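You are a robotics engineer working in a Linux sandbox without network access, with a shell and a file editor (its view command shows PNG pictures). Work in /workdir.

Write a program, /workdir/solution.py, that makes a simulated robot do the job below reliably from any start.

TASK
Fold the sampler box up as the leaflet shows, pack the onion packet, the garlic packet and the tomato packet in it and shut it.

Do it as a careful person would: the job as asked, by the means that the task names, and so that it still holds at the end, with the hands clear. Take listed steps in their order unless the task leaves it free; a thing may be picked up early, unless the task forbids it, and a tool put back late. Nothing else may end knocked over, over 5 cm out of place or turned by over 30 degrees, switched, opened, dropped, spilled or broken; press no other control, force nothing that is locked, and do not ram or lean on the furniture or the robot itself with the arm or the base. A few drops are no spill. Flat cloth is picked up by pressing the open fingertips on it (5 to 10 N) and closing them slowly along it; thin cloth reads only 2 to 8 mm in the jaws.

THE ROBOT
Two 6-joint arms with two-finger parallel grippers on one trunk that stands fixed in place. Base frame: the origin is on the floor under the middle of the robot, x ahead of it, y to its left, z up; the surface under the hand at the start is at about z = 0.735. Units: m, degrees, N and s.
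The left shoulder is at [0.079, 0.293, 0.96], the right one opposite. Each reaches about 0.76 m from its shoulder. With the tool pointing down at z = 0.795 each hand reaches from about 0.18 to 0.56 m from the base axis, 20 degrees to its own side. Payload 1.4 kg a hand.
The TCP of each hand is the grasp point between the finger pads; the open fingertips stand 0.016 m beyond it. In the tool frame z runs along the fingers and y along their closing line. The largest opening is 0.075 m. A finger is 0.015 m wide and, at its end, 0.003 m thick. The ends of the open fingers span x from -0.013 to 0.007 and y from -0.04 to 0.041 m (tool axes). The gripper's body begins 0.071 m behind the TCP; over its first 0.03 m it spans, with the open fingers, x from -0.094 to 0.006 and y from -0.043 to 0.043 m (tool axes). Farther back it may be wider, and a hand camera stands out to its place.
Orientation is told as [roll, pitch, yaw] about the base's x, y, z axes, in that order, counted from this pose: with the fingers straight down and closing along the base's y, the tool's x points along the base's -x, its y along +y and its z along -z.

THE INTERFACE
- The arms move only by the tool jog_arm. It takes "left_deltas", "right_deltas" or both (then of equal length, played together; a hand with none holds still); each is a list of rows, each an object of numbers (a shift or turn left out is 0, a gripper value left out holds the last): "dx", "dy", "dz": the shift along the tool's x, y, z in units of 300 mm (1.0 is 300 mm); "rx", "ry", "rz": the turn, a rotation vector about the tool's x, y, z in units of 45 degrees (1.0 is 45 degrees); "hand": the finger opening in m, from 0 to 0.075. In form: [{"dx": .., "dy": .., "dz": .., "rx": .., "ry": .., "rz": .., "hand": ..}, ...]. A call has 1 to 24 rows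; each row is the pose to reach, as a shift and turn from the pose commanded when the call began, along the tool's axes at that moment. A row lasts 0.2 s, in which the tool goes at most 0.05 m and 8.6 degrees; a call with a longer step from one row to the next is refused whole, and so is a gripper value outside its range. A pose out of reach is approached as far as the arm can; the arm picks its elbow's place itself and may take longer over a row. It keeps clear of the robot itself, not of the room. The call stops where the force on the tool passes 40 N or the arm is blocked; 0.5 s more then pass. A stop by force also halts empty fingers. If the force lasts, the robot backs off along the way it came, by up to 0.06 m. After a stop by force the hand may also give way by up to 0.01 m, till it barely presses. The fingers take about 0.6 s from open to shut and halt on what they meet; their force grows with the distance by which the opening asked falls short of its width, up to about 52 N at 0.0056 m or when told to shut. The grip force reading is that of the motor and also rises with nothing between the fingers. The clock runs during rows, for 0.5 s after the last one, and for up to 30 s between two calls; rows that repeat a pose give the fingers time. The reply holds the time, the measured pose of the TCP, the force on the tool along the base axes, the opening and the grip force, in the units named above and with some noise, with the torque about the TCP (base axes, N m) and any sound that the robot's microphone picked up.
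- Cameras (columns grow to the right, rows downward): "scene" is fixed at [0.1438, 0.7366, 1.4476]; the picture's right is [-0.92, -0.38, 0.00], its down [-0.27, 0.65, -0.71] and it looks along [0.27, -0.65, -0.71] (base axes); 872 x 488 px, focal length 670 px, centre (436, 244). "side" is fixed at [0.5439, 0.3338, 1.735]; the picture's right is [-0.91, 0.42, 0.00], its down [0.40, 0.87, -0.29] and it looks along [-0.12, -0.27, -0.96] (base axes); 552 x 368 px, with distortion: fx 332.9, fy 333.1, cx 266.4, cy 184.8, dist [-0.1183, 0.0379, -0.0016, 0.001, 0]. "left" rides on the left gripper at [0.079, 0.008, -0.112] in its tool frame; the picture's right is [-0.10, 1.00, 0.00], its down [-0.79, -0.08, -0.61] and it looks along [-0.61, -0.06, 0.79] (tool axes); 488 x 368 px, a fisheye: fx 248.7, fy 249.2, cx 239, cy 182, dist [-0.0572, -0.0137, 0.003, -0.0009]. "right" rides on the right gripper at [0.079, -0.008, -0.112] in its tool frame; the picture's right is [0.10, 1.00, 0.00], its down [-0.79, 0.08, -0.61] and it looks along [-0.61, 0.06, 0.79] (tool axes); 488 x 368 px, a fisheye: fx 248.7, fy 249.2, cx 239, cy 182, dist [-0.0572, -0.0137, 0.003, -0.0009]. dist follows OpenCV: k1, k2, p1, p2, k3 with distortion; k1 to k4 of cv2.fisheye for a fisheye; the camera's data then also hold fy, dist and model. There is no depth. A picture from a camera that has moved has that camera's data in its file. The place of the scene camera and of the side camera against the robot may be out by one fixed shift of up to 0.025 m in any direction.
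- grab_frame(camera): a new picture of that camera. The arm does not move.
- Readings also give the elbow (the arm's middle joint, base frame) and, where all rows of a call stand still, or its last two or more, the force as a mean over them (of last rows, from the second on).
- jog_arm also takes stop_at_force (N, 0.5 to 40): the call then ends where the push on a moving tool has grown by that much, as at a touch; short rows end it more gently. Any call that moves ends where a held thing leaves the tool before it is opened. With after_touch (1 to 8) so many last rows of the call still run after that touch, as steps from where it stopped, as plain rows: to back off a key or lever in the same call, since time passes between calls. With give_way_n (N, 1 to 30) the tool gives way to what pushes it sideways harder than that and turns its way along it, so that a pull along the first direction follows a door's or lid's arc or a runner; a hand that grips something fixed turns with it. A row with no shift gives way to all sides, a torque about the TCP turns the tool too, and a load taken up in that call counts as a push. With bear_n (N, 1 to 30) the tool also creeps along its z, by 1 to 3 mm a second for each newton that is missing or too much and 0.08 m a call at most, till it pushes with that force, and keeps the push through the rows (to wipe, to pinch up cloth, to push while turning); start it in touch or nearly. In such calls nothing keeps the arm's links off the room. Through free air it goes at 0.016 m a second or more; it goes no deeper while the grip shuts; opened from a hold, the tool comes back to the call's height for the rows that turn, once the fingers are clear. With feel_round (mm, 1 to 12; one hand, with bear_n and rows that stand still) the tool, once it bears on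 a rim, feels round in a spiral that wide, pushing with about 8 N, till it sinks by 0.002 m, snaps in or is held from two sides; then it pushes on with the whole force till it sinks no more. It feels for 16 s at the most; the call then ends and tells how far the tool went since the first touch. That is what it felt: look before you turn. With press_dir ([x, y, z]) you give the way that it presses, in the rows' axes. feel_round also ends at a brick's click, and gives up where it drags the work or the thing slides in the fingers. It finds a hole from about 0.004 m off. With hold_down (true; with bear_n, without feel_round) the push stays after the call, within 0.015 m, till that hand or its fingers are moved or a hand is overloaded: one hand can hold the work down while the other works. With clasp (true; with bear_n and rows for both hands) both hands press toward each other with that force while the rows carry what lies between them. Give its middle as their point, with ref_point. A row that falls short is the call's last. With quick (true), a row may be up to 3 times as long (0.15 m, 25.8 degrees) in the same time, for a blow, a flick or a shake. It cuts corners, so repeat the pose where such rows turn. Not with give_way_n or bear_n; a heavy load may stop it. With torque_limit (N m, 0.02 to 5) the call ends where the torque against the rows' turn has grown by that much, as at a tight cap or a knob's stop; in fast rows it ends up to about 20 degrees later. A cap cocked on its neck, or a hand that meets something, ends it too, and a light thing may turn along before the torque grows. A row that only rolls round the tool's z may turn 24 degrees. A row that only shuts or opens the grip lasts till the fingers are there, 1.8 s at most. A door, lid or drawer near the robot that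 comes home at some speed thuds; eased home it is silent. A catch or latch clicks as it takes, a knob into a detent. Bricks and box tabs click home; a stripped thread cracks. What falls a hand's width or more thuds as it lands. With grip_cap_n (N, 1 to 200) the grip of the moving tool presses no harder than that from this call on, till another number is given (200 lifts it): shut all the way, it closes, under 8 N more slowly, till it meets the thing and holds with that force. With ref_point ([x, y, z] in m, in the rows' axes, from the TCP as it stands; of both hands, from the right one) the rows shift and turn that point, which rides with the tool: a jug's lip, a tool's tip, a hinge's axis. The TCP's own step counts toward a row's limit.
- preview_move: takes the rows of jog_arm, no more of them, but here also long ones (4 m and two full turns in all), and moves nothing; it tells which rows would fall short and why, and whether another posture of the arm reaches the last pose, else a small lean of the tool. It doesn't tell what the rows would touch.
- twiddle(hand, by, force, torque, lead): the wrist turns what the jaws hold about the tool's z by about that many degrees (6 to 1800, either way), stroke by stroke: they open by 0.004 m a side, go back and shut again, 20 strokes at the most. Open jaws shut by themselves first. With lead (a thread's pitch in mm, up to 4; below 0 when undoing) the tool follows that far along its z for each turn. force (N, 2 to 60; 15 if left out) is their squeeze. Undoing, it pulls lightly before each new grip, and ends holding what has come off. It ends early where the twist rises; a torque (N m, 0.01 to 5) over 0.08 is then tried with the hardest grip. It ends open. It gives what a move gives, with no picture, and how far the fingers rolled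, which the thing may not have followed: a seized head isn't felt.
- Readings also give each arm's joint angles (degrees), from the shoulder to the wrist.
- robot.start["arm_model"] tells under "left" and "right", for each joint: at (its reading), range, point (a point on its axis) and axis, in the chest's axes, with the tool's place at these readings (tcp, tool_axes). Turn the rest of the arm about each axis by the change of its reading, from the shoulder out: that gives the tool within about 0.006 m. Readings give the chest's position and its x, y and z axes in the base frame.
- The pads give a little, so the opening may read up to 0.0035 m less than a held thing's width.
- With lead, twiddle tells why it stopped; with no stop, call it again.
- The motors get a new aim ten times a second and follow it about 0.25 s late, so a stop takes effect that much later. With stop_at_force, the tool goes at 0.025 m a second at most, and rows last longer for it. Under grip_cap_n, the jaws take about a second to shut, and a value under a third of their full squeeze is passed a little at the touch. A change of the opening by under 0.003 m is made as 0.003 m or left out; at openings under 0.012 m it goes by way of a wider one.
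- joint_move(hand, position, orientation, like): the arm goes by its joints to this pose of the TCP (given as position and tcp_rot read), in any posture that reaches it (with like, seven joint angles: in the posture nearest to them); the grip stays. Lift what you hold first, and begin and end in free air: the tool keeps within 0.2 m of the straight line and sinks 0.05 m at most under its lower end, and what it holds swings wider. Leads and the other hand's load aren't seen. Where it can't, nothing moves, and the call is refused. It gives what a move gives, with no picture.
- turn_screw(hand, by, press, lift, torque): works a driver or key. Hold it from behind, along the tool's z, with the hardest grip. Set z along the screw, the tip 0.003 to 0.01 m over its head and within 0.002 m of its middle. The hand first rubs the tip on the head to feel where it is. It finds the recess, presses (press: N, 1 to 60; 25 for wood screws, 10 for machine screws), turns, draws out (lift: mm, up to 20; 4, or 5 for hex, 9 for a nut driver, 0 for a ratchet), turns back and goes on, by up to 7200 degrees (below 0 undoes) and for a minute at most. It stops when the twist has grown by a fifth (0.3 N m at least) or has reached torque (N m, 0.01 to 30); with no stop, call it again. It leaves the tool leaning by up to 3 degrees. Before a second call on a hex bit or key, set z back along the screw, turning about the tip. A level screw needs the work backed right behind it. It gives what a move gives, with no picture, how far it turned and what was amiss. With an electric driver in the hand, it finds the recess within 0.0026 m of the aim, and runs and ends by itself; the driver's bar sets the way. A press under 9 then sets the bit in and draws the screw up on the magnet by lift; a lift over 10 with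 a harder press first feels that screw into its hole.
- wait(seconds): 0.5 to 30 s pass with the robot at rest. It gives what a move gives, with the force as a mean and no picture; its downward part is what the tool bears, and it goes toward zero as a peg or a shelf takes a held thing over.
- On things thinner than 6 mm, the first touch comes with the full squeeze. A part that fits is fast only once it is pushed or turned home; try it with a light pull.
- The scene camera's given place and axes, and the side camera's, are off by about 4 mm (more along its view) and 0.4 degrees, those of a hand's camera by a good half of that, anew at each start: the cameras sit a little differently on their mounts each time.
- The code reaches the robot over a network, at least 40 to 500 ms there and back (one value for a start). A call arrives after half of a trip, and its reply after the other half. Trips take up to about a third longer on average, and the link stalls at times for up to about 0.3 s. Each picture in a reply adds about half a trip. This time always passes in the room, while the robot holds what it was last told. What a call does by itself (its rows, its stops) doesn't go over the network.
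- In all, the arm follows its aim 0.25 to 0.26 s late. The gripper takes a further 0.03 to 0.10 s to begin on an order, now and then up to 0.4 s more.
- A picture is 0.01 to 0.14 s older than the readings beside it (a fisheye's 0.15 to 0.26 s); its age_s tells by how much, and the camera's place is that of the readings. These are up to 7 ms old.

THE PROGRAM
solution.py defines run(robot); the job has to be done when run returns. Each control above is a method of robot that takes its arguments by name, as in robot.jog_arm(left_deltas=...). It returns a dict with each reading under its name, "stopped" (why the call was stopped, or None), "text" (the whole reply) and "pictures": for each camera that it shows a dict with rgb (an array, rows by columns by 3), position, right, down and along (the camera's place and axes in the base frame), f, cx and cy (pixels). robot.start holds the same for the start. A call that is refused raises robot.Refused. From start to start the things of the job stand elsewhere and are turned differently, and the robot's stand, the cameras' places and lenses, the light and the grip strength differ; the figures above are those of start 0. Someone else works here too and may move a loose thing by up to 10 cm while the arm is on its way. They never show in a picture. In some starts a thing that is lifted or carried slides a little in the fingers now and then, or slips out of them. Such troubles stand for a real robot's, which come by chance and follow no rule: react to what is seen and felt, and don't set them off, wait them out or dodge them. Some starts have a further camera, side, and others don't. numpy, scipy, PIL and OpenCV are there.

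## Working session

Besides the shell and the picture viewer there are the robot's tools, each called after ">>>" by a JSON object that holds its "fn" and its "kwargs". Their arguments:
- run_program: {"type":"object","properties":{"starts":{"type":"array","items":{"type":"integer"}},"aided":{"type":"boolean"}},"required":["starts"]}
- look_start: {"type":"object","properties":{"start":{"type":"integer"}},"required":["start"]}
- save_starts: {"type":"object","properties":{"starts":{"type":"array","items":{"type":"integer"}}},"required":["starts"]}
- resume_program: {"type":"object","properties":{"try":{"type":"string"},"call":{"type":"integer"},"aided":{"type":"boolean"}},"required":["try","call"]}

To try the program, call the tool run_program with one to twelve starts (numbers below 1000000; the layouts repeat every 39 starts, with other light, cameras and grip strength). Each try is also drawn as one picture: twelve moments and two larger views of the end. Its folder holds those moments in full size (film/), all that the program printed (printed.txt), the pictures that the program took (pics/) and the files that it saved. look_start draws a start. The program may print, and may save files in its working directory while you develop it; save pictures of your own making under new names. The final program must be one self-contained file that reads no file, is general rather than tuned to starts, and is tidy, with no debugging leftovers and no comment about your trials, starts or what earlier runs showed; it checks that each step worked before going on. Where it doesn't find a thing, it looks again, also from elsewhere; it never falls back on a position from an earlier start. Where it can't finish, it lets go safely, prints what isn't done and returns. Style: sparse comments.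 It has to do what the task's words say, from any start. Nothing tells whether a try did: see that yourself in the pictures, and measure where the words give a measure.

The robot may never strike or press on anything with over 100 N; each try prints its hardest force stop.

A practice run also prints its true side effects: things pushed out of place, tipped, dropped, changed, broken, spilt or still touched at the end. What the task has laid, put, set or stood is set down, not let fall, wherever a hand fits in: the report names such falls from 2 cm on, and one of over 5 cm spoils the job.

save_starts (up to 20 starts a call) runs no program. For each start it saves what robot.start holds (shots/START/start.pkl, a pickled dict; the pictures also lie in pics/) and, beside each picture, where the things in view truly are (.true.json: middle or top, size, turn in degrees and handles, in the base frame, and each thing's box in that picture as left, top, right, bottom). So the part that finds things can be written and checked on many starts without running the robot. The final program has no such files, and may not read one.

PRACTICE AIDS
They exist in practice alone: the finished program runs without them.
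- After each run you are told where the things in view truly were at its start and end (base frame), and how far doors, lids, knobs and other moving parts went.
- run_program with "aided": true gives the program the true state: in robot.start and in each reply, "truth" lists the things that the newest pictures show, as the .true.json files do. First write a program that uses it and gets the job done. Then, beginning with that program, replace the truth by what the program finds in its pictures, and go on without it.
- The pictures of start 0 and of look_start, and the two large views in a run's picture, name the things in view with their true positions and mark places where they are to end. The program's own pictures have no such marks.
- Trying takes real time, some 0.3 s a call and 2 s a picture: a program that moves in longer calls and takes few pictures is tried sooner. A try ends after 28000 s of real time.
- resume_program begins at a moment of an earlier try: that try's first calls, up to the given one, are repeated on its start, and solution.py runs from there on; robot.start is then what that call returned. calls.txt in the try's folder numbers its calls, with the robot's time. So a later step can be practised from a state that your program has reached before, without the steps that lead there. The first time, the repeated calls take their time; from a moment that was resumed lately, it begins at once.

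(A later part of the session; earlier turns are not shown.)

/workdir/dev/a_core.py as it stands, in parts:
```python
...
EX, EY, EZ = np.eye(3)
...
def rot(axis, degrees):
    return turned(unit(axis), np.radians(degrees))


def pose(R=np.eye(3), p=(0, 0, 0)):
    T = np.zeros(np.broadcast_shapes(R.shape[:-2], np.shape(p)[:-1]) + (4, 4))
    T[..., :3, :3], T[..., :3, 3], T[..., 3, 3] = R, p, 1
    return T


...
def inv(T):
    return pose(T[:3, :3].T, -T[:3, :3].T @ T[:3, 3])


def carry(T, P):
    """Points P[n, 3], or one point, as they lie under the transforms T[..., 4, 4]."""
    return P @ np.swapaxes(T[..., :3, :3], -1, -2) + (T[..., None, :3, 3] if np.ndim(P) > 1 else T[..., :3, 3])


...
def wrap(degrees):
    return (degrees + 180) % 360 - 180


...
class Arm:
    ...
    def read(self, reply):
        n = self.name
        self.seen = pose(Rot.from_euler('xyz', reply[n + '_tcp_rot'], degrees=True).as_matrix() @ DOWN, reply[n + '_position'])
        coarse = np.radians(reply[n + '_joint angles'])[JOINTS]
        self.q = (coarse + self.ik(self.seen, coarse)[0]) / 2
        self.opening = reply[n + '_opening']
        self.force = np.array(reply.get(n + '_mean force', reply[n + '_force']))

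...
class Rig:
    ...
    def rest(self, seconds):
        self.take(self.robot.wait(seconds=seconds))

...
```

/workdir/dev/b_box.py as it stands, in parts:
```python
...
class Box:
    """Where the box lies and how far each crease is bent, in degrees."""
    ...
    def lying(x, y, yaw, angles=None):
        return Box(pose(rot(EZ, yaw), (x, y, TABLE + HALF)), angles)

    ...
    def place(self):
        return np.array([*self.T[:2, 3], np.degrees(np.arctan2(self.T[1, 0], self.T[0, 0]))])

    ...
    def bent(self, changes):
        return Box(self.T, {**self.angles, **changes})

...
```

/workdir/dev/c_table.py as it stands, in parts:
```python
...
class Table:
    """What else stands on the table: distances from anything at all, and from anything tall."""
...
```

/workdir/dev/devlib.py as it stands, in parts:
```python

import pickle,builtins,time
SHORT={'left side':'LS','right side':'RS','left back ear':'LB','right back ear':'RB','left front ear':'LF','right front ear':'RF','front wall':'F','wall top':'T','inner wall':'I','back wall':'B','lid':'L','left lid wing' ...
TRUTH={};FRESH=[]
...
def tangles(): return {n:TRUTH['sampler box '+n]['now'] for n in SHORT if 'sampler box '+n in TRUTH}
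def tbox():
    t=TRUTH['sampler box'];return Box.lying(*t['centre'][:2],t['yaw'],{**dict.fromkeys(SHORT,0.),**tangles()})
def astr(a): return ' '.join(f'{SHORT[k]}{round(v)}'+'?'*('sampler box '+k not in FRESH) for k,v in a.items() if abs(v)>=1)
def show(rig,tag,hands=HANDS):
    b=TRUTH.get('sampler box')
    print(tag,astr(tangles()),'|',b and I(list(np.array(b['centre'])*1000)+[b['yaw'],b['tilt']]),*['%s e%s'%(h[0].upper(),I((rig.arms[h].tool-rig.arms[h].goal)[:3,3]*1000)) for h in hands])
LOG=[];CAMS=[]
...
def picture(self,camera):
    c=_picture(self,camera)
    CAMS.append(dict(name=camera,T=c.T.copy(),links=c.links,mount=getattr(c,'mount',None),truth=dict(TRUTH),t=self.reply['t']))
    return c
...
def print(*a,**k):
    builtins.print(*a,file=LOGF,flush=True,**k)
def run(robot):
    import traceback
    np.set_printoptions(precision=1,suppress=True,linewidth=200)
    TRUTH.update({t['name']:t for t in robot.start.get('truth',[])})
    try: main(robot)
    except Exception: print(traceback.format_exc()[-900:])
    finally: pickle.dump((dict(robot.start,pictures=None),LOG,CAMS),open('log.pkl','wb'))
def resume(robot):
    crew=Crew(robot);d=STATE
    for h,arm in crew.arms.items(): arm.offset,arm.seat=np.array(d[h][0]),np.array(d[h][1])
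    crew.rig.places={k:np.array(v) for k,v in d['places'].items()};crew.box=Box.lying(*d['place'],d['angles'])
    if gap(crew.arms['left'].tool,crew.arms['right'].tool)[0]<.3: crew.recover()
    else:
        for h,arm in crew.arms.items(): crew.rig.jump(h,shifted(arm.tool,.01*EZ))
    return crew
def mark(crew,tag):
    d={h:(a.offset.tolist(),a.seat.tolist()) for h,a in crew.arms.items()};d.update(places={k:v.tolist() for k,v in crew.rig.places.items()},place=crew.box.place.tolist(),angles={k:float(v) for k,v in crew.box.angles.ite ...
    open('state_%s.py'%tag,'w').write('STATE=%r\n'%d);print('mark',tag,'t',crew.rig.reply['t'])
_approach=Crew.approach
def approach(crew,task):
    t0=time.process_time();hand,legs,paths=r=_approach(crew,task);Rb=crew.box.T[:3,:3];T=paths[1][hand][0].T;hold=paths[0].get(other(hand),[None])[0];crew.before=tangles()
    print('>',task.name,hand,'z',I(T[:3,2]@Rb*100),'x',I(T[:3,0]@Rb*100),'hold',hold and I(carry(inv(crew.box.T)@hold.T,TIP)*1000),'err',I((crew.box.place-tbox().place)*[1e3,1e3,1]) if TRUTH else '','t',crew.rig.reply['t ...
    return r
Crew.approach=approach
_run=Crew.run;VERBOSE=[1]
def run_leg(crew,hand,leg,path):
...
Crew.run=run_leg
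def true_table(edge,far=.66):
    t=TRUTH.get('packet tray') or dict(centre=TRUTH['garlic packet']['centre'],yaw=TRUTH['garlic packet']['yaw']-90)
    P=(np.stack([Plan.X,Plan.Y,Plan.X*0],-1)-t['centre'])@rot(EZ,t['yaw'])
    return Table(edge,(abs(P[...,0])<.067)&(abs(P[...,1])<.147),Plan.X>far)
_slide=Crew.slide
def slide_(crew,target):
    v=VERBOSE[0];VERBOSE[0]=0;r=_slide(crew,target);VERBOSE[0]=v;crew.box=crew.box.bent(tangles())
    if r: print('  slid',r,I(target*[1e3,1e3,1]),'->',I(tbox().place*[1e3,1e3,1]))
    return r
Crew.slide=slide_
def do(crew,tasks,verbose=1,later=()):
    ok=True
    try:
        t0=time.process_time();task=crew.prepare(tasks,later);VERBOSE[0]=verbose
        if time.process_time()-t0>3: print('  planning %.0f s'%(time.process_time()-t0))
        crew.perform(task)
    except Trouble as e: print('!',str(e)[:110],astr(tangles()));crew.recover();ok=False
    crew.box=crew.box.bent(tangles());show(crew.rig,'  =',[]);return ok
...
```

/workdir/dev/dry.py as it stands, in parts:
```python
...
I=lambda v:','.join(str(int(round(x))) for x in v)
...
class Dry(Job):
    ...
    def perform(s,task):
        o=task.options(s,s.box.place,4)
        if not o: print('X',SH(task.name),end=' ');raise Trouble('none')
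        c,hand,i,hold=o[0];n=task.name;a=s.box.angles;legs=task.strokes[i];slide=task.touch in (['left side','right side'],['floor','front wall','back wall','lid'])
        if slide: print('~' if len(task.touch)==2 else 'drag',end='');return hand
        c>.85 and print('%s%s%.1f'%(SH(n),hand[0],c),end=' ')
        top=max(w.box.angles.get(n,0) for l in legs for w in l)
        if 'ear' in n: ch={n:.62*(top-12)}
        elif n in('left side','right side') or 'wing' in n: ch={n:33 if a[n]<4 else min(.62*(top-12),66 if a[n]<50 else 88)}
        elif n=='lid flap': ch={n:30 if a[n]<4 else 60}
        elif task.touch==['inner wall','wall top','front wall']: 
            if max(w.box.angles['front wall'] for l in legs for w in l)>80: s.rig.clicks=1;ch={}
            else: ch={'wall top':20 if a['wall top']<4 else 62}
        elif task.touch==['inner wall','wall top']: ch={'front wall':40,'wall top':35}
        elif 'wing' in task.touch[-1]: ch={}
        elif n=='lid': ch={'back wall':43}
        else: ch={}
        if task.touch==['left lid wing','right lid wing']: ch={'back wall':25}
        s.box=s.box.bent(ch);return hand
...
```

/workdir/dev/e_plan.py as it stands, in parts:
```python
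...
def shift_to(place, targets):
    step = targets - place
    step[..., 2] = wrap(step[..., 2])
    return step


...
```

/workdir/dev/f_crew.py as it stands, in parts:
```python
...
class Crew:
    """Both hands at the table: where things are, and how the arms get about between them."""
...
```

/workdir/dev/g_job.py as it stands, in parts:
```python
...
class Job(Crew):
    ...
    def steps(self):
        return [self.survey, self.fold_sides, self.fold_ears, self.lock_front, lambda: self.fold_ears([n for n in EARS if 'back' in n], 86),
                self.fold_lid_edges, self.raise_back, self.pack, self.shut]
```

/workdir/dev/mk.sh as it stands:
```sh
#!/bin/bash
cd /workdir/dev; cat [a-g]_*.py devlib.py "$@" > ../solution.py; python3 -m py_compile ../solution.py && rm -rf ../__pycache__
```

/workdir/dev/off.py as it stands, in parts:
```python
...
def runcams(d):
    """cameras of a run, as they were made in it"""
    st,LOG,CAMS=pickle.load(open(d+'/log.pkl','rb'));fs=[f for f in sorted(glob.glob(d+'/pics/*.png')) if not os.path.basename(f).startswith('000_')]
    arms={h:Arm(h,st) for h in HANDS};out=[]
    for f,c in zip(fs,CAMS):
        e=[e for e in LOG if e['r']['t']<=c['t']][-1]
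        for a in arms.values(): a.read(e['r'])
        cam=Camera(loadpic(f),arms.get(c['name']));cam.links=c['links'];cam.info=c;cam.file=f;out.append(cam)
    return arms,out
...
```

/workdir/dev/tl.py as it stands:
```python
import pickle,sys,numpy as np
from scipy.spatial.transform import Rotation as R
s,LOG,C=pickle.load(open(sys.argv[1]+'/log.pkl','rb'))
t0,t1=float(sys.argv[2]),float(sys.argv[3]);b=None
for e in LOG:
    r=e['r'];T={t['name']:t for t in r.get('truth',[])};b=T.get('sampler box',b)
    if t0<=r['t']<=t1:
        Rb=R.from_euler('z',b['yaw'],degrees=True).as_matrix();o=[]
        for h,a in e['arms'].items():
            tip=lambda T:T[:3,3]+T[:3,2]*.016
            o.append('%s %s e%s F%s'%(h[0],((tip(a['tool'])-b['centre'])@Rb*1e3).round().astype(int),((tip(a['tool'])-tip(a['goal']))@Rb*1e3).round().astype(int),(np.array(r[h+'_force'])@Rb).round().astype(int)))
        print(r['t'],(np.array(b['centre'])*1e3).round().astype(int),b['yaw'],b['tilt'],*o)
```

```bash
cd /workdir/dev && python3 - <<'E'
s=open('devlib.py').read()
s=s[:s.index("def do(crew")]
s=s.replace("def true_table(edge,far=.66):","def _unused(edge,far=.66):")
a=s.index("def _unused");b=s.index("_slide=Crew.slide");s=s[:a]+s[b:]
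s=s.replace("crew=Crew(robot);d=STATE","crew=Job(robot);d=STATE")
s=s.replace("crew.box=Box.lying(*d['place'],d['angles'])","crew.box=Box.lying(*d['place'],d['angles']);crew.packets={k:np.array(v) for k,v in d['packets'].items()};crew.rig.clicks=d['clicks']\n    tall=np.arange(260)[:,None]>=np.array(d['tall'])[None];crew.table=Table(d['edge'],np.unpackbits(np.frombuffer(zlib.decompress(d['low']),np.uint8)).reshape(260,400)>0,tall)")
s=s.replace("    open('state_%s.py'","    t=crew.table;d.update(packets={k:v.tolist() for k,v in crew.packets.items()},clicks=crew.rig.clicks,edge=float(t.edge),tall=(260-t.tall.sum(0)).tolist(),low=zlib.compress(np.packbits(t.room==0).tobytes()))\n    open('state_%s.py'")
s=s.replace("import pickle,builtins,time","import pickle,builtins,time,zlib")
s=s.replace("VERBOSE=[1]","VERBOSE=[0]")
s=s.replace("r=_slide(crew,target);VERBOSE[0]=v;crew.box=crew.box.bent(tangles())","r=_slide(crew,target);VERBOSE[0]=v")
s=s.replace("    if r: print('  slid',r,I(target*[1e3,1e3,1]),'->',I(tbox().place*[1e3,1e3,1]))","    if r: print('  slid',r,I(target*[1e3,1e3,1]),'->',I(crew.box.place*[1e3,1e3,1]))")
s=s.replace("'err',I((crew.box.place-tbox().place)*[1e3,1e3,1]) if TRUTH else ''","'err',I(shift_to(tbox().place,crew.box.place)*[1e3,1e3,1]) if TRUTH else ''")
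s+='''
CHEAT=[0];MEAS=[]
_measure=Job.measure
def measure(crew,spans,*a,**k):
    n=len(CAMS);before=crew.box;t0=time.process_time();_measure(crew,spans,*a,**k);b=crew.box
    MEAS.append(dict(cams=list(range(n,len(CAMS))),place=before.place,angles=before.angles,spans=spans,got=b.angles,truth=dict(TRUTH),t=crew.rig.reply['t']))
    if not TRUTH: return print('  =',' '.join('%s%.0f'%(SHORT[k],b.angles[k]) for k in spans),I(b.place*[1e3,1e3,1]))
    t=tbox();bad={k:v for k,v in t.angles.items() if abs(v-b.angles[k])>6}
    print('  =',' '.join('%s%.0f/%.0f'%(SHORT[k],b.angles[k],t.angles[k]) for k in spans),'| off:',' '.join('%s%.0f/%.0f'%(SHORT[k],b.angles[k],v) for k,v in bad.items() if k not in spans),'|',I(t.place*[1e3,1e3,1]),'err',I(shift_to(t.place,b.place)*[1e3,1e3,1]),'tilt',TRUTH['sampler box']['tilt'],'cpu %.1f'%(time.process_time()-t0))
    if CHEAT[0]: crew.box=b.bent(bad)
Job.measure=measure
_recover=Job.recover
def recover(crew):
    print('!',str(getattr(crew,'snag',''))[:120],astr(tangles()));_recover(crew)
Job.recover=recover
def tpacket(n):
    t=TRUTH[n+' packet'];return pose(rot(EZ,t['yaw']),np.array(t['centre'])-.01*EZ)
_seek=Job.seek
def seek(crew,n):
    r=_seek(crew,n)
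    if TRUTH: print('  seen',n,I(carry(inv(crew.box.T),r[:3,3])*1e3),'true',I(carry(inv(tbox().T),tpacket(n)[:3,3])*1e3),round(wrap(TRUTH[n+' packet']['yaw']-tbox().place[2])),TRUTH[n+' packet']['tilt'])
    return r
Job.seek=seek
def chain(crew,first=0,last=99):
    for i,step in list(enumerate(crew.steps()))[first:last]:
        step();mark(crew,str(i))
    crew.recover();crew.rig.rest(10);crew.rig.picture('scene');TRUTH and show(crew.rig,'end',[])
'''
s=s.replace("LOG,CAMS),open('log.pkl'","LOG,CAMS,MEAS),open('log.pkl'")
open('devlib.py','w').write(s)
s=open('off.py').read().replace("st,LOG,CAMS=pickle.load(open(d+'/log.pkl','rb'))","st,LOG,CAMS=pickle.load(open(d+'/log.pkl','rb'))[:3]");open('off.py','w').write(s)
s=open('tl.py').read().replace("s,LOG,C=pickle.load(open(sys.argv[1]+'/log.pkl','rb'))","s,LOG,C=pickle.load(open(sys.argv[1]+'/log.pkl','rb'))[:3]");open('tl.py','w').write(s)
s=open('dry.py').read().replace("ch={n:33 if a[n]<4 else min(.62*(top-12),66 if a[n]<50 else 88)}","ch={n:25 if a[n]<4 else 52 if a[n]<40 else 72 if a[n]<60 else 88}");open('dry.py','w').write(s)
E
cat > m0.py <<'E'
def main(robot):
    CHEAT[0]=1;chain(Job(robot))
E
./mk.sh m0.py; export OMP_NUM_THREADS=1 OPENBLAS_NUM_THREADS=1; timeout 200 python3 dry.py 2 19 22 23 37 2>&1 | cut -c1-400
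```

```text
# 2 48,22,-34 edge 0.16: ~(42,22,-36) ~(31,17,-18) ~(34,17,-18) ~(34,17,0) 21s
# 19 45,10,-7 edge 0.31: drag(48,13,-7) ~(42,12,18) ~(42,4,-18) ~(42,-1,18) ~(52,4,90) ~(48,4,90) ~(48,4,126) ~(46,4,58) ~(45,4,18) ~(42,-1,0) 24s
# 22 52,22,-37 edge 0.35: drag(49,37,-37) ~(48,35,-72) ~(45,35,-180) ~(45,22,-72) ~(48,26,-18) LFEl1.0 ~(45,17,-90) ~(45,17,-108) IWl1.6 ~(45,35,-180) LLWl0.9 LLWl0.9 ~(48,35,-162) ~(52,35,54) ~(45,17,72) LLWl1.0 ~(45,12,0) Ll1.2 ~(48,19,-36) ~(45,17,0) 34s
# 23 53,24,-45 edge 0.25: ~(48,30,-54) ~(38,30,-162) ~(38,12,-54) ~(34,17,0) ~(38,12,-18) 25s
# 37 44,33,16 edge 0.30: ~(46,34,17) ~(42,35,18) ~(42,17,0) ~(42,8,-18) ~(42,8,36) ~(52,26,90) ~(45,12,72) ~(42,12,36) ~(42,12,-36) ~(42,8,-18) 29s
```

>>> {"fn": "run_program", "kwargs": {"starts": [0,2,4,14,26,28], "aided": true}}

```text
start 0: the program ran to its end; ended at 1621 s after 1036 calls; force stops 0; side effects: sb tray was pushed out of place; picture: runs/064_start0/film.png
truly, at the start (base frame, m): sampler box middle [0.281, 0.179, 0.736], turned -93.0 degrees; onion packet middle [0.278, -0.117, 0.751], turned 18.0 degrees; sampler box inside top [0.283, 0.179, 0.738], turned -93.0 degrees; garlic packet middle [0.36, -0.085, 0.751], turned 21.0 degrees; tomato packet middle [0.442, -0.053, 0.751], turned 24.0 degrees; sampler box back wall middle [0.374, 0.174, 0.736], turned to -0.0 degrees (shut 90.0, open 0.0); packet tray middle [0.36, -0.085, 0.74], turned -69.0 degrees; sampler box left back ear middle [0.38, 0.293, 0.736], turned to 0.0 degrees (shut 90.0, open 0.0); sampler box lid middle [0.461, 0.169, 0.736], turned to -0.0 degrees (shut 90.0, open 0.0); sampler box left side middle [0.288, 0.299, 0.736], turned to 0.0 degrees (shut 90.0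, open 0.0); sampler box right back ear middle [0.366, 0.054, 0.736], turned to 0.0 degrees (shut 90.0, open 0.0); sampler box left lid wing middle [0.47, 0.278, 0.736], turned to 0.0 degrees (shut 90.0, open 0.0); sampler box right side middle [0.274, 0.059, 0.736], turned to 0.0 degrees (shut 90.0, open 0.0); sampler box front wall middle [0.188, 0.184, 0.736], turned to -0.0 degrees (shut 90.0, open 0.0); sampler box right lid wing middle [0.458, 0.059, 0.736], turned to 0.0 degrees (shut 90.0, open 0.0); sampler box wall top middle [0.161, 0.186, 0.736], turned to -0.0 degrees (shut 90.0, open 0.0)
truly, at the end (base frame, m): sampler box middle [0.401, 0.12, 0.736], turned 28.0 degrees; onion packet middle [0.347, 0.102, 0.748], turned 28.0 degrees; sampler box inside top [0.4, 0.122, 0.738], turned 28.0 degrees; garlic packet middle [0.443, 0.164, 0.748], turned 26.0 degrees; tomato packet middle [0.393, 0.136, 0.748], turned 29.0 degrees; sampler box lid flap middle [0.376, 0.167, 0.908], turned to 49.1 degrees (shut 90.0, open 0.0); sampler box lid middle [0.362, 0.195, 0.836], turned to 50.5 degrees (shut 90.0, open 0.0); sampler box right lid wing middle [0.451, 0.221, 0.835], turned to 93.8 degrees (shut 90.0, open 0.0); sampler box left lid wing middle [0.289, 0.136, 0.835], turned to 91.4 degrees (shut 90.0, open 0.0); sampler box back wall middle [0.362, 0.194, 0.755], turned to 52.0 degrees (shut 90.0, open 0.0); sampler box right back ear middle [0.432, 0.212, 0.76], turned to 87.4 degrees (shut 90.0, open 0.0); sampler box left back ear middle [0.308, 0.146, 0.76], turned to 88.3 degrees (shut 90.0, open 0.0); sampler box right side middle [0.487, 0.165, 0.76], turned to 90.4 degrees (shut 90.0, open 0.0); packet tray middle [0.295, -0.11, 0.74], turned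 -55.0 degrees; sampler box left side middle [0.316, 0.075, 0.76], turned to 89.2 degrees (shut 90.0, open 0.0); sampler box wall top middle [0.432, 0.062, 0.784], turned to 89.6 degrees (shut 90.0, open 0.0)
truly, parts that move: sampler box back wall turns from 90 (shut) to 0 (open) degrees: -0 at the start, -2.6 to 90.6 on the way, 52 at the end; sampler box left back ear turns from 90 (shut) to 0 (open) degrees: 0 at the start, -21.2 to 163.3 on the way, 88.3 at the end; sampler box lid turns from 90 (shut) to 0 (open) degrees: -0 at the start, -4.6 to 86.2 on the way, 50.5 at the end; sampler box left side turns from 90 (shut) to 0 (open) degrees: 0 at the start, 0 to 145.7 on the way, 89.2 at the end; sampler box right back ear turns from 90 (shut) to 0 (open) degrees: 0 at the start, -26.1 to 158.1 on the way, 87.4 at the end; sampler box left lid wing turns from 90 (shut) to 0 (open) degrees: 0 at the start, 0 to 161.3 on the way, 91.4 at the end; sampler box right side turns from 90 (shut) to 0 (open) degrees: 0 at the start, 0 to 147.5 on the way, 90.4 at the end; sampler box front wall turns from 90 (shut) to 0 (open) degrees: -0 at the start, -0.3 to 90.5 on the way, 89.4 at the end

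start 2: the program ran to its end; ended at 1287 s after 649 calls; force stops 1, the hardest at 40 N; side effects: none; picture: runs/064_start2/film.png
truly, at the start (base frame, m): sampler box middle [0.478, 0.22, 0.736], turned -34.0 degrees; onion packet middle [0.33, -0.139, 0.751], turned -74.0 degrees; sampler box inside top [0.479, 0.222, 0.738], turned -34.0 degrees; garlic packet middle [0.359, -0.222, 0.751], turned -71.0 degrees; tomato packet middle [0.388, -0.305, 0.751], turned -68.0 degrees; packet tray middle [0.359, -0.222, 0.74], turned -161.0 degrees; sampler box inner wall middle [0.397, 0.099, 0.736], turned to 0.0 degrees (shut 90.0, open 0.0); sampler box left front ear middle [0.325, 0.208, 0.736], turned to -0.0 degrees (shut 90.0, open 0.0); sampler box wall top middle [0.411, 0.121, 0.736], turned to -0.0 degrees (shut 90.0, open 0.0); sampler box front wall middle [0.426, 0.143, 0.736], turned to -0.0 degrees (shut 90.0, open 0.0); sampler box left side middle [0.378, 0.287, 0.736], turned to 0.0 degrees (shut 90.0, open 0.0); sampler box right front ear middle [0.525, 0.075, 0.736], turned to -0.0 degrees (shut 90.0, open 0.0); sampler box right side middle [0.578, 0.153, 0.736], turned to 0.0 degrees (shut 90.0, open 0.0); sampler box left back ear middle [0.429, 0.363, 0.736], turned to 0.0 degrees (shut 90.0, open 0.0); sampler box back wall middle [0.529, 0.297, 0.736], turned to -0.0 degrees (shut 90.0, open 0.0); sampler box right back ear middle [0.629, 0.23, 0.736], turned to 0.0 degrees (shut 90.0, open 0.0)
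truly, at the end (base frame, m): sampler box middle [0.358, 0.182, 0.737], turned 3.0 degrees; onion packet middle [0.33, -0.139, 0.751], turned -74.0 degrees; sampler box inside top [0.358, 0.184, 0.738], turned 3.0 degrees; garlic packet middle [0.359, -0.222, 0.751], turned -71.0 degrees; tomato packet middle [0.388, -0.305, 0.751], turned -68.0 degrees; sampler box inner wall middle [0.363, 0.086, 0.802], turned to 29.4 degrees (shut 90.0, open 0.0); sampler box wall top middle [0.363, 0.083, 0.777], turned to 21.0 degrees (shut 90.0, open 0.0); sampler box left front ear middle [0.289, 0.108, 0.765], turned to 79.6 degrees (shut 90.0, open 0.0); sampler box front wall middle [0.362, 0.098, 0.755], turned to 51.4 degrees (shut 90.0, open 0.0); sampler box right front ear middle [0.436, 0.113, 0.766], turned to 76.4 degrees (shut 90.0, open 0.0); sampler box left side middle [0.258, 0.177, 0.76], turned to 80.1 degrees (shut 90.0, open 0.0); sampler box right side middle [0.46, 0.187, 0.759], turned to 75.7 degrees (shut 90.0, open 0.0); sampler box left back ear middle [0.279, 0.254, 0.764], turned to 68.8 degrees (shut 90.0, open 0.0); sampler box right back ear middle [0.433, 0.261, 0.765], turned to 69.2 degrees (shut 90.0, open 0.0); sampler box back wall middle [0.354, 0.275, 0.737], turned to -0.0 degrees (shut 90.0, open 0.0); packet tray middle [0.359, -0.222, 0.74], turned -161.0 degrees
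truly, parts that move: sampler box inner wall turns from 90 (shut) to 0 (open) degrees: 0 at the start, -7.1 to 113.5 on the way, 29.4 at the end; sampler box left front ear turns from 90 (shut) to 0 (open) degrees: -0 at the start, -24.5 to 123.6 on the way, 79.6 at the end; sampler box wall top turns from 90 (shut) to 0 (open) degrees: -0 at the start, -0.7 to 113.6 on the way, 21 at the end; sampler box front wall turns from 90 (shut) to 0 (open) degrees: -0 at the start, -5.3 to 93.8 on the way, 51.4 at the end; sampler box left side turns from 90 (shut) to 0 (open) degrees: 0 at the start, 0 to 147.1 on the way, 80.1 at the end; sampler box right front ear turns from 90 (shut) to 0 (open) degrees: -0 at the start, -6 to 125.5 on the way, 76.4 at the end; sampler box right side turns from 90 (shut) to 0 (open) degrees: 0 at the start, 0 to 138.8 on the way, 75.7 at the end; sampler box left back ear turns from 90 (shut) to 0 (open) degrees: 0 at the start, -24.8 to 123.9 on the way, 68.8 at the end

start 4: the program ran to its end; ended at 822 s after 512 calls; force stops 0; side effects: none; picture: runs/064_start4/film.png
truly, at the start (base frame, m): sampler box middle [0.376, 0.166, 0.736], turned -103.0 degrees; onion packet middle [0.359, -0.12, 0.751], turned -35.0 degrees; sampler box inside top [0.378, 0.166, 0.738], turned -103.0 degrees; garlic packet middle [0.433, -0.167, 0.751], turned -32.0 degrees; tomato packet middle [0.508, -0.213, 0.751], turned -29.0 degrees; sampler box right front ear middle [0.257, 0.07, 0.736], turned to -0.0 degrees (shut 90.0, open 0.0); sampler box right side middle [0.349, 0.049, 0.736], turned to 0.0 degrees (shut 90.0, open 0.0); sampler box front wall middle [0.286, 0.187, 0.736], turned to -0.0 degrees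 (shut 90.0, open 0.0); packet tray middle [0.433, -0.167, 0.74], turned -122.0 degrees; sampler box wall top middle [0.259, 0.193, 0.736], turned to -0.0 degrees (shut 90.0, open 0.0); sampler box inner wall middle [0.234, 0.199, 0.736], turned to -0.0 degrees (shut 90.0, open 0.0); sampler box right back ear middle [0.439, 0.029, 0.736], turned to 0.0 degrees (shut 90.0, open 0.0); sampler box back wall middle [0.467, 0.146, 0.736], turned to -0.0 degrees (shut 90.0, open 0.0); sampler box left front ear middle [0.31, 0.304, 0.736], turned to -0.0 degrees (shut 90.0, open 0.0); sampler box left side middle [0.403, 0.284, 0.736], turned to 0.0 degrees (shut 90.0, open 0.0); sampler box left back ear middle [0.493, 0.263, 0.736], turned to 0.0 degrees (shut 90.0, open 0.0)
truly, at the end (base frame, m): sampler box middle [0.376, 0.127, 0.736], turned -37.0 degrees; onion packet middle [0.359, -0.12, 0.751], turned -35.0 degrees; sampler box inside top [0.377, 0.129, 0.738], turned -37.0 degrees; garlic packet middle [0.433, -0.167, 0.751], turned -32.0 degrees; tomato packet middle [0.508, -0.213, 0.751], turned -29.0 degrees; sampler box wall top middle [0.337, 0.074, 0.784], turned to 89.3 degrees (shut 90.0, open 0.0); sampler box left side middle [0.298, 0.185, 0.76], turned to 89.5 degrees (shut 90.0, open 0.0); sampler box inner wall middle [0.339, 0.077, 0.761], turned to 89.9 degrees (shut 90.0, open 0.0); sampler box front wall middle [0.335, 0.072, 0.76], turned to 89.4 degrees (shut 90.0, open 0.0); sampler box right back ear middle [0.471, 0.138, 0.76], turned to 91.6 degrees (shut 90.0, open 0.0); sampler box right side middle [0.454, 0.07, 0.76], turned to 89.1 degrees (shut 90.0, open 0.0); sampler box left back ear middle [0.358, 0.222, 0.76], turned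 to 90.5 degrees (shut 90.0, open 0.0); sampler box back wall middle [0.431, 0.202, 0.737], turned to 0.0 degrees (shut 90.0, open 0.0); sampler box lid middle [0.483, 0.272, 0.737], turned to -0.0 degrees (shut 90.0, open 0.0); sampler box right lid wing middle [0.573, 0.209, 0.737], turned to 0.2 degrees (shut 90.0, open 0.0); sampler box left lid wing middle [0.397, 0.34, 0.737], turned to 0.3 degrees (shut 90.0, open 0.0)
truly, parts that move: sampler box right front ear turns from 90 (shut) to 0 (open) degrees: -0 at the start, -7.1 to 123 on the way, 89.6 at the end; sampler box right side turns from 90 (shut) to 0 (open) degrees: 0 at the start, 0 to 139.7 on the way, 89.1 at the end; sampler box front wall turns from 90 (shut) to 0 (open) degrees: -0 at the start, -0.2 to 90.8 on the way, 89.4 at the end; sampler box wall top turns from 90 (shut) to 0 (open) degrees: -0 at the start, -0.6 to 113 on the way, 89.3 at the end; sampler box inner wall turns from 90 (shut) to 0 (open) degrees: -0 at the start, -4.3 to 110 on the way, 89.9 at the end; sampler box right back ear turns from 90 (shut) to 0 (open) degrees: 0 at the start, -7.4 to 165.3 on the way, 91.6 at the end; sampler box back wall turns from 90 (shut) to 0 (open) degrees: -0 at the start, -3.8 to 0.3 on the way, 0 at the end; sampler box left front ear turns from 90 (shut) to 0 (open) degrees: -0 at the start, -24.8 to 124.7 on the way, 89.6 at the end

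start 14: the program ran to its end; ended at 868 s after 643 calls; force stops 0; side effects: none; picture: runs/064_start14/film.png
truly, at the start (base frame, m): sampler box middle [0.346, 0.069, 0.736], turned 9.0 degrees; onion packet middle [0.443, -0.171, 0.751], turned -114.0 degrees; sampler box inside top [0.346, 0.07, 0.738], turned 9.0 degrees; garlic packet middle [0.412, -0.254, 0.751], turned -111.0 degrees; tomato packet middle [0.381, -0.336, 0.751], turned -108.0 degrees; sampler box left side middle [0.228, 0.049, 0.736], turned to 0.0 degrees (shut 90.0, open 0.0); sampler box left front ear middle [0.243, -0.044, 0.736], turned to -0.0 degrees (shut 90.0, open 0.0); sampler box front wall middle [0.361, -0.023, 0.736], turned to -0.0 degrees (shut 90.0, open 0.0); sampler box left back ear middle [0.213, 0.14, 0.736], turned to 0.0 degrees (shut 90.0, open 0.0); packet tray middle [0.412, -0.254, 0.74], turned 159.0 degrees; sampler box wall top middle [0.366, -0.049, 0.736], turned to -0.0 degrees (shut 90.0, open 0.0); sampler box back wall middle [0.331, 0.16, 0.736], turned to -0.0 degrees (shut 90.0, open 0.0); sampler box inner wall middle [0.37, -0.075, 0.736], turned to 0.0 degrees (shut 90.0, open 0.0); sampler box right side middle [0.465, 0.088, 0.736], turned to 0.0 degrees (shut 90.0, open 0.0); sampler box left lid wing middle [0.208, 0.232, 0.736], turned to 0.0 degrees (shut 90.0, open 0.0); sampler box right front ear middle [0.48, -0.005, 0.736], turned to -0.0 degrees (shut 90.0, open 0.0)
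truly, at the end (base frame, m): sampler box middle [0.392, 0.125, 0.736], turned -16.0 degrees; onion packet middle [0.442, -0.172, 0.751], turned -114.0 degrees; sampler box inside top [0.392, 0.127, 0.738], turned -16.0 degrees; garlic packet middle [0.412, -0.255, 0.751], turned -111.0 degrees; tomato packet middle [0.381, -0.337, 0.751], turned -107.0 degrees; sampler box wall top middle [0.373, 0.062, 0.784], turned to 89.8 degrees (shut 90.0, open 0.0); sampler box right back ear middle [0.477, 0.168, 0.76], turned to 92.4 degrees (shut 90.0, open 0.0); sampler box inner wall middle [0.374, 0.066, 0.76], turned to 89.3 degrees (shut 90.0, open 0.0); sampler box front wall middle [0.372, 0.059, 0.76], turned to 89.4 degrees (shut 90.0, open 0.0); sampler box left side middle [0.299, 0.152, 0.76], turned to 89.2 degrees (shut 90.0, open 0.0); sampler box right side middle [0.485, 0.098, 0.76], turned to 89.2 degrees (shut 90.0, open 0.0); sampler box back wall middle [0.418, 0.214, 0.736], turned to -0.0 degrees (shut 90.0, open 0.0); sampler box left back ear middle [0.343, 0.209, 0.76], turned to 88.1 degrees (shut 90.0, open 0.0); sampler box right front ear middle [0.438, 0.043, 0.76], turned to 89.6 degrees (shut 90.0, open 0.0); sampler box right lid wing middle [0.548, 0.271, 0.737], turned to 0.7 degrees (shut 90.0, open 0.0); sampler box lid middle [0.442, 0.298, 0.737], turned to 0.0 degrees (shut 90.0, open 0.0)
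truly, parts that move: sampler box left side turns from 90 (shut) to 0 (open) degrees: 0 at the start, 0 to 139.6 on the way, 89.2 at the end; sampler box left front ear turns from 90 (shut) to 0 (open) degrees: -0 at the start, -7 to 123.5 on the way, 89.6 at the end; sampler box front wall turns from 90 (shut) to 0 (open) degrees: -0 at the start, -7.4 to 94.1 on the way, 89.4 at the end; sampler box left back ear turns from 90 (shut) to 0 (open) degrees: 0 at the start, -7.3 to 160.2 on the way, 88.1 at the end; sampler box wall top turns from 90 (shut) to 0 (open) degrees: -0 at the start, -0.2 to 113.6 on the way, 89.8 at the end; sampler box back wall turns from 90 (shut) to 0 (open) degrees: -0 at the start, -3.6 to 2 on the way, -0 at the end; sampler box inner wall turns from 90 (shut) to 0 (open) degrees: 0 at the start, -9.7 to 109.9 on the way, 89.3 at the end; sampler box right side turns from 90 (shut) to 0 (open) degrees: 0 at the start, 0 to 138.3 on the way, 89.2 at the end

start 26: the program ran to its end; ended at 1223 s after 689 calls; force stops 0; side effects: none; picture: runs/064_start26/film.png
truly, at the start (base frame, m): sampler box middle [0.332, 0.078, 0.736], turned -137.0 degrees; onion packet middle [0.453, -0.453, 0.751], turned 104.0 degrees; sampler box inside top [0.333, 0.077, 0.738], turned -137.0 degrees; garlic packet middle [0.428, -0.368, 0.751], turned 107.0 degrees; tomato packet middle [0.403, -0.284, 0.751], turned 110.0 degrees; sampler box right side middle [0.244, -0.004, 0.736], turned to 0.0 degrees (shut 90.0, open 0.0); sampler box right back ear middle [0.306, -0.071, 0.736], turned to 0.0 degrees (shut 90.0, open 0.0); sampler box right front ear middle [0.18, 0.066, 0.736], turned to -0.0 degrees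 (shut 90.0, open 0.0); sampler box back wall middle [0.395, 0.01, 0.736], turned to -0.0 degrees (shut 90.0, open 0.0); packet tray middle [0.428, -0.368, 0.74], turned 17.0 degrees; sampler box right lid wing middle [0.376, -0.131, 0.736], turned to 0.0 degrees (shut 90.0, open 0.0); sampler box front wall middle [0.269, 0.146, 0.736], turned to -0.0 degrees (shut 90.0, open 0.0); sampler box lid middle [0.454, -0.055, 0.736], turned to -0.0 degrees (shut 90.0, open 0.0); sampler box wall top middle [0.251, 0.166, 0.736], turned to -0.0 degrees (shut 90.0, open 0.0); sampler box inner wall middle [0.233, 0.185, 0.736], turned to 0.0 degrees (shut 90.0, open 0.0); sampler box left side middle [0.421, 0.159, 0.736], turned to 0.0 degrees (shut 90.0, open 0.0)
truly, at the end (base frame, m): sampler box middle [0.337, 0.126, 0.737], turned -161.0 degrees; onion packet middle [0.453, -0.453, 0.751], turned 104.0 degrees; sampler box inside top [0.338, 0.125, 0.738], turned -161.0 degrees; garlic packet middle [0.428, -0.368, 0.751], turned 107.0 degrees; tomato packet middle [0.403, -0.284, 0.751], turned 110.0 degrees; sampler box inner wall middle [0.312, 0.199, 0.787], turned to 63.5 degrees (shut 90.0, open 0.0); sampler box wall top middle [0.305, 0.22, 0.776], turned to 46.5 degrees (shut 90.0, open 0.0); sampler box right front ear middle [0.249, 0.169, 0.762], turned to 83.7 degrees (shut 90.0, open 0.0); sampler box front wall middle [0.31, 0.206, 0.755], turned to 50.5 degrees (shut 90.0, open 0.0); sampler box right side middle [0.244, 0.094, 0.76], turned to 85.6 degrees (shut 90.0, open 0.0); sampler box right back ear middle [0.292, 0.031, 0.762], turned to 67.7 degrees (shut 90.0, open 0.0); sampler box left front ear middle [0.382, 0.216, 0.764], turned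 to 80.6 degrees (shut 90.0, open 0.0); sampler box left side middle [0.432, 0.159, 0.76], turned to 81.8 degrees (shut 90.0, open 0.0); sampler box right lid wing middle [0.293, -0.082, 0.737], turned to 0.3 degrees (shut 90.0, open 0.0); sampler box left back ear middle [0.433, 0.08, 0.763], turned to 69.3 degrees (shut 90.0, open 0.0); sampler box back wall middle [0.367, 0.039, 0.737], turned to -0.0 degrees (shut 90.0, open 0.0)
truly, parts that move: sampler box right side turns from 90 (shut) to 0 (open) degrees: 0 at the start, 0 to 147.8 on the way, 85.6 at the end; sampler box right back ear turns from 90 (shut) to 0 (open) degrees: 0 at the start, -26.8 to 122.6 on the way, 67.7 at the end; sampler box right front ear turns from 90 (shut) to 0 (open) degrees: -0 at the start, -26.4 to 124.1 on the way, 83.7 at the end; sampler box back wall turns from 90 (shut) to 0 (open) degrees: -0 at the start, -2.1 to 0.7 on the way, -0 at the end; sampler box right lid wing turns from 90 (shut) to 0 (open) degrees: 0 at the start, 0 to 0.4 on the way, 0.3 at the end; sampler box front wall turns from 90 (shut) to 0 (open) degrees: -0 at the start, -2.5 to 91 on the way, 50.5 at the end; sampler box lid turns from 90 (shut) to 0 (open) degrees: -0 at the start, -0.3 to 1.6 on the way, 0 at the end; sampler box wall top turns from 90 (shut) to 0 (open) degrees: -0 at the start, -0.6 to 109.5 on the way, 46.5 at the end

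start 28: the program ran to its end; ended at 965 s after 574 calls; force stops 0; side effects: none; picture: runs/064_start28/film.png
truly, at the start (base frame, m): sampler box middle [0.464, 0.077, 0.736], turned -81.0 degrees; onion packet middle [0.678, -0.231, 0.751], turned -116.0 degrees; sampler box inside top [0.465, 0.078, 0.738], turned -81.0 degrees; garlic packet middle [0.644, -0.312, 0.751], turned -113.0 degrees; tomato packet middle [0.61, -0.393, 0.751], turned -110.0 degrees; sampler box inner wall middle [0.319, 0.054, 0.736], turned to -0.0 degrees (shut 90.0, open 0.0); sampler box wall top middle [0.345, 0.058, 0.736], turned to -0.0 degrees (shut 90.0, open 0.0); sampler box front wall middle [0.372, 0.062, 0.736], turned to -0.0 degrees (shut 90.0, open 0.0); sampler box right front ear middle [0.389, -0.056, 0.736], turned to -0.0 degrees (shut 90.0, open 0.0); sampler box left front ear middle [0.35, 0.18, 0.736], turned to -0.0 degrees (shut 90.0, open 0.0); sampler box right side middle [0.483, -0.041, 0.736], turned to 0.0 degrees (shut 90.0, open 0.0); sampler box left side middle [0.444, 0.196, 0.736], turned to 0.0 degrees (shut 90.0, open 0.0); sampler box back wall middle [0.555, 0.093, 0.736], turned to -0.0 degrees (shut 90.0, open 0.0); sampler box right back ear middle [0.574, -0.026, 0.736], turned to 0.0 degrees (shut 90.0, open 0.0); sampler box left back ear middle [0.535, 0.211, 0.736], turned to 0.0 degrees (shut 90.0, open 0.0); sampler box lid middle [0.641, 0.107, 0.736], turned to -0.0 degrees (shut 90.0, open 0.0)
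truly, at the end (base frame, m): sampler box middle [0.423, 0.036, 0.737], turned -163.0 degrees; onion packet middle [0.678, -0.231, 0.751], turned -116.0 degrees; sampler box inside top [0.424, 0.034, 0.738], turned -163.0 degrees; garlic packet middle [0.644, -0.312, 0.751], turned -113.0 degrees; tomato packet middle [0.61, -0.393, 0.751], turned -110.0 degrees; sampler box left side middle [0.515, 0.065, 0.76], turned to 89.6 degrees (shut 90.0, open 0.0); sampler box wall top middle [0.404, 0.099, 0.784], turned to 90.1 degrees (shut 90.0, open 0.0); sampler box right back ear middle [0.376, -0.047, 0.76], turned to 91.7 degrees (shut 90.0, open 0.0); sampler box left back ear middle [0.515, -0.015, 0.76], turned to 68.2 degrees (shut 90.0, open 0.0); sampler box inner wall middle [0.405, 0.095, 0.76], turned to 89.0 degrees (shut 90.0, open 0.0); sampler box front wall middle [0.403, 0.102, 0.76], turned to 89.4 degrees (shut 90.0, open 0.0); sampler box right side middle [0.331, 0.007, 0.76], turned to 89.7 degrees (shut 90.0, open 0.0); sampler box right lid wing middle [0.373, -0.172, 0.737], turned to 0.2 degrees (shut 90.0, open 0.0); sampler box back wall middle [0.451, -0.053, 0.737], turned to -0.0 degrees (shut 90.0, open 0.0); sampler box lid middle [0.477, -0.136, 0.736], turned to 0.0 degrees (shut 90.0, open 0.0); sampler box left lid wing middle [0.583, -0.106, 0.737], turned to 0.2 degrees (shut 90.0, open 0.0)
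truly, parts that move: sampler box inner wall turns from 90 (shut) to 0 (open) degrees: -0 at the start, -3.7 to 109.5 on the way, 89 at the end; sampler box wall top turns from 90 (shut) to 0 (open) degrees: -0 at the start, -0.4 to 118.5 on the way, 90.1 at the end; sampler box front wall turns from 90 (shut) to 0 (open) degrees: -0 at the start, -0.1 to 92.1 on the way, 89.4 at the end; sampler box right front ear turns from 90 (shut) to 0 (open) degrees: -0 at the start, -22 to 124.4 on the way, 89.6 at the end; sampler box left front ear turns from 90 (shut) to 0 (open) degrees: -0 at the start, -19.8 to 124.8 on the way, 89.6 at the end; sampler box right side turns from 90 (shut) to 0 (open) degrees: 0 at the start, 0 to 146.2 on the way, 89.7 at the end; sampler box left side turns from 90 (shut) to 0 (open) degrees: 0 at the start, 0 to 145.3 on the way, 89.6 at the end; sampler box back wall turns from 90 (shut) to 0 (open) degrees: -0 at the start, -2.4 to 0.4 on the way, -0 at the end
```

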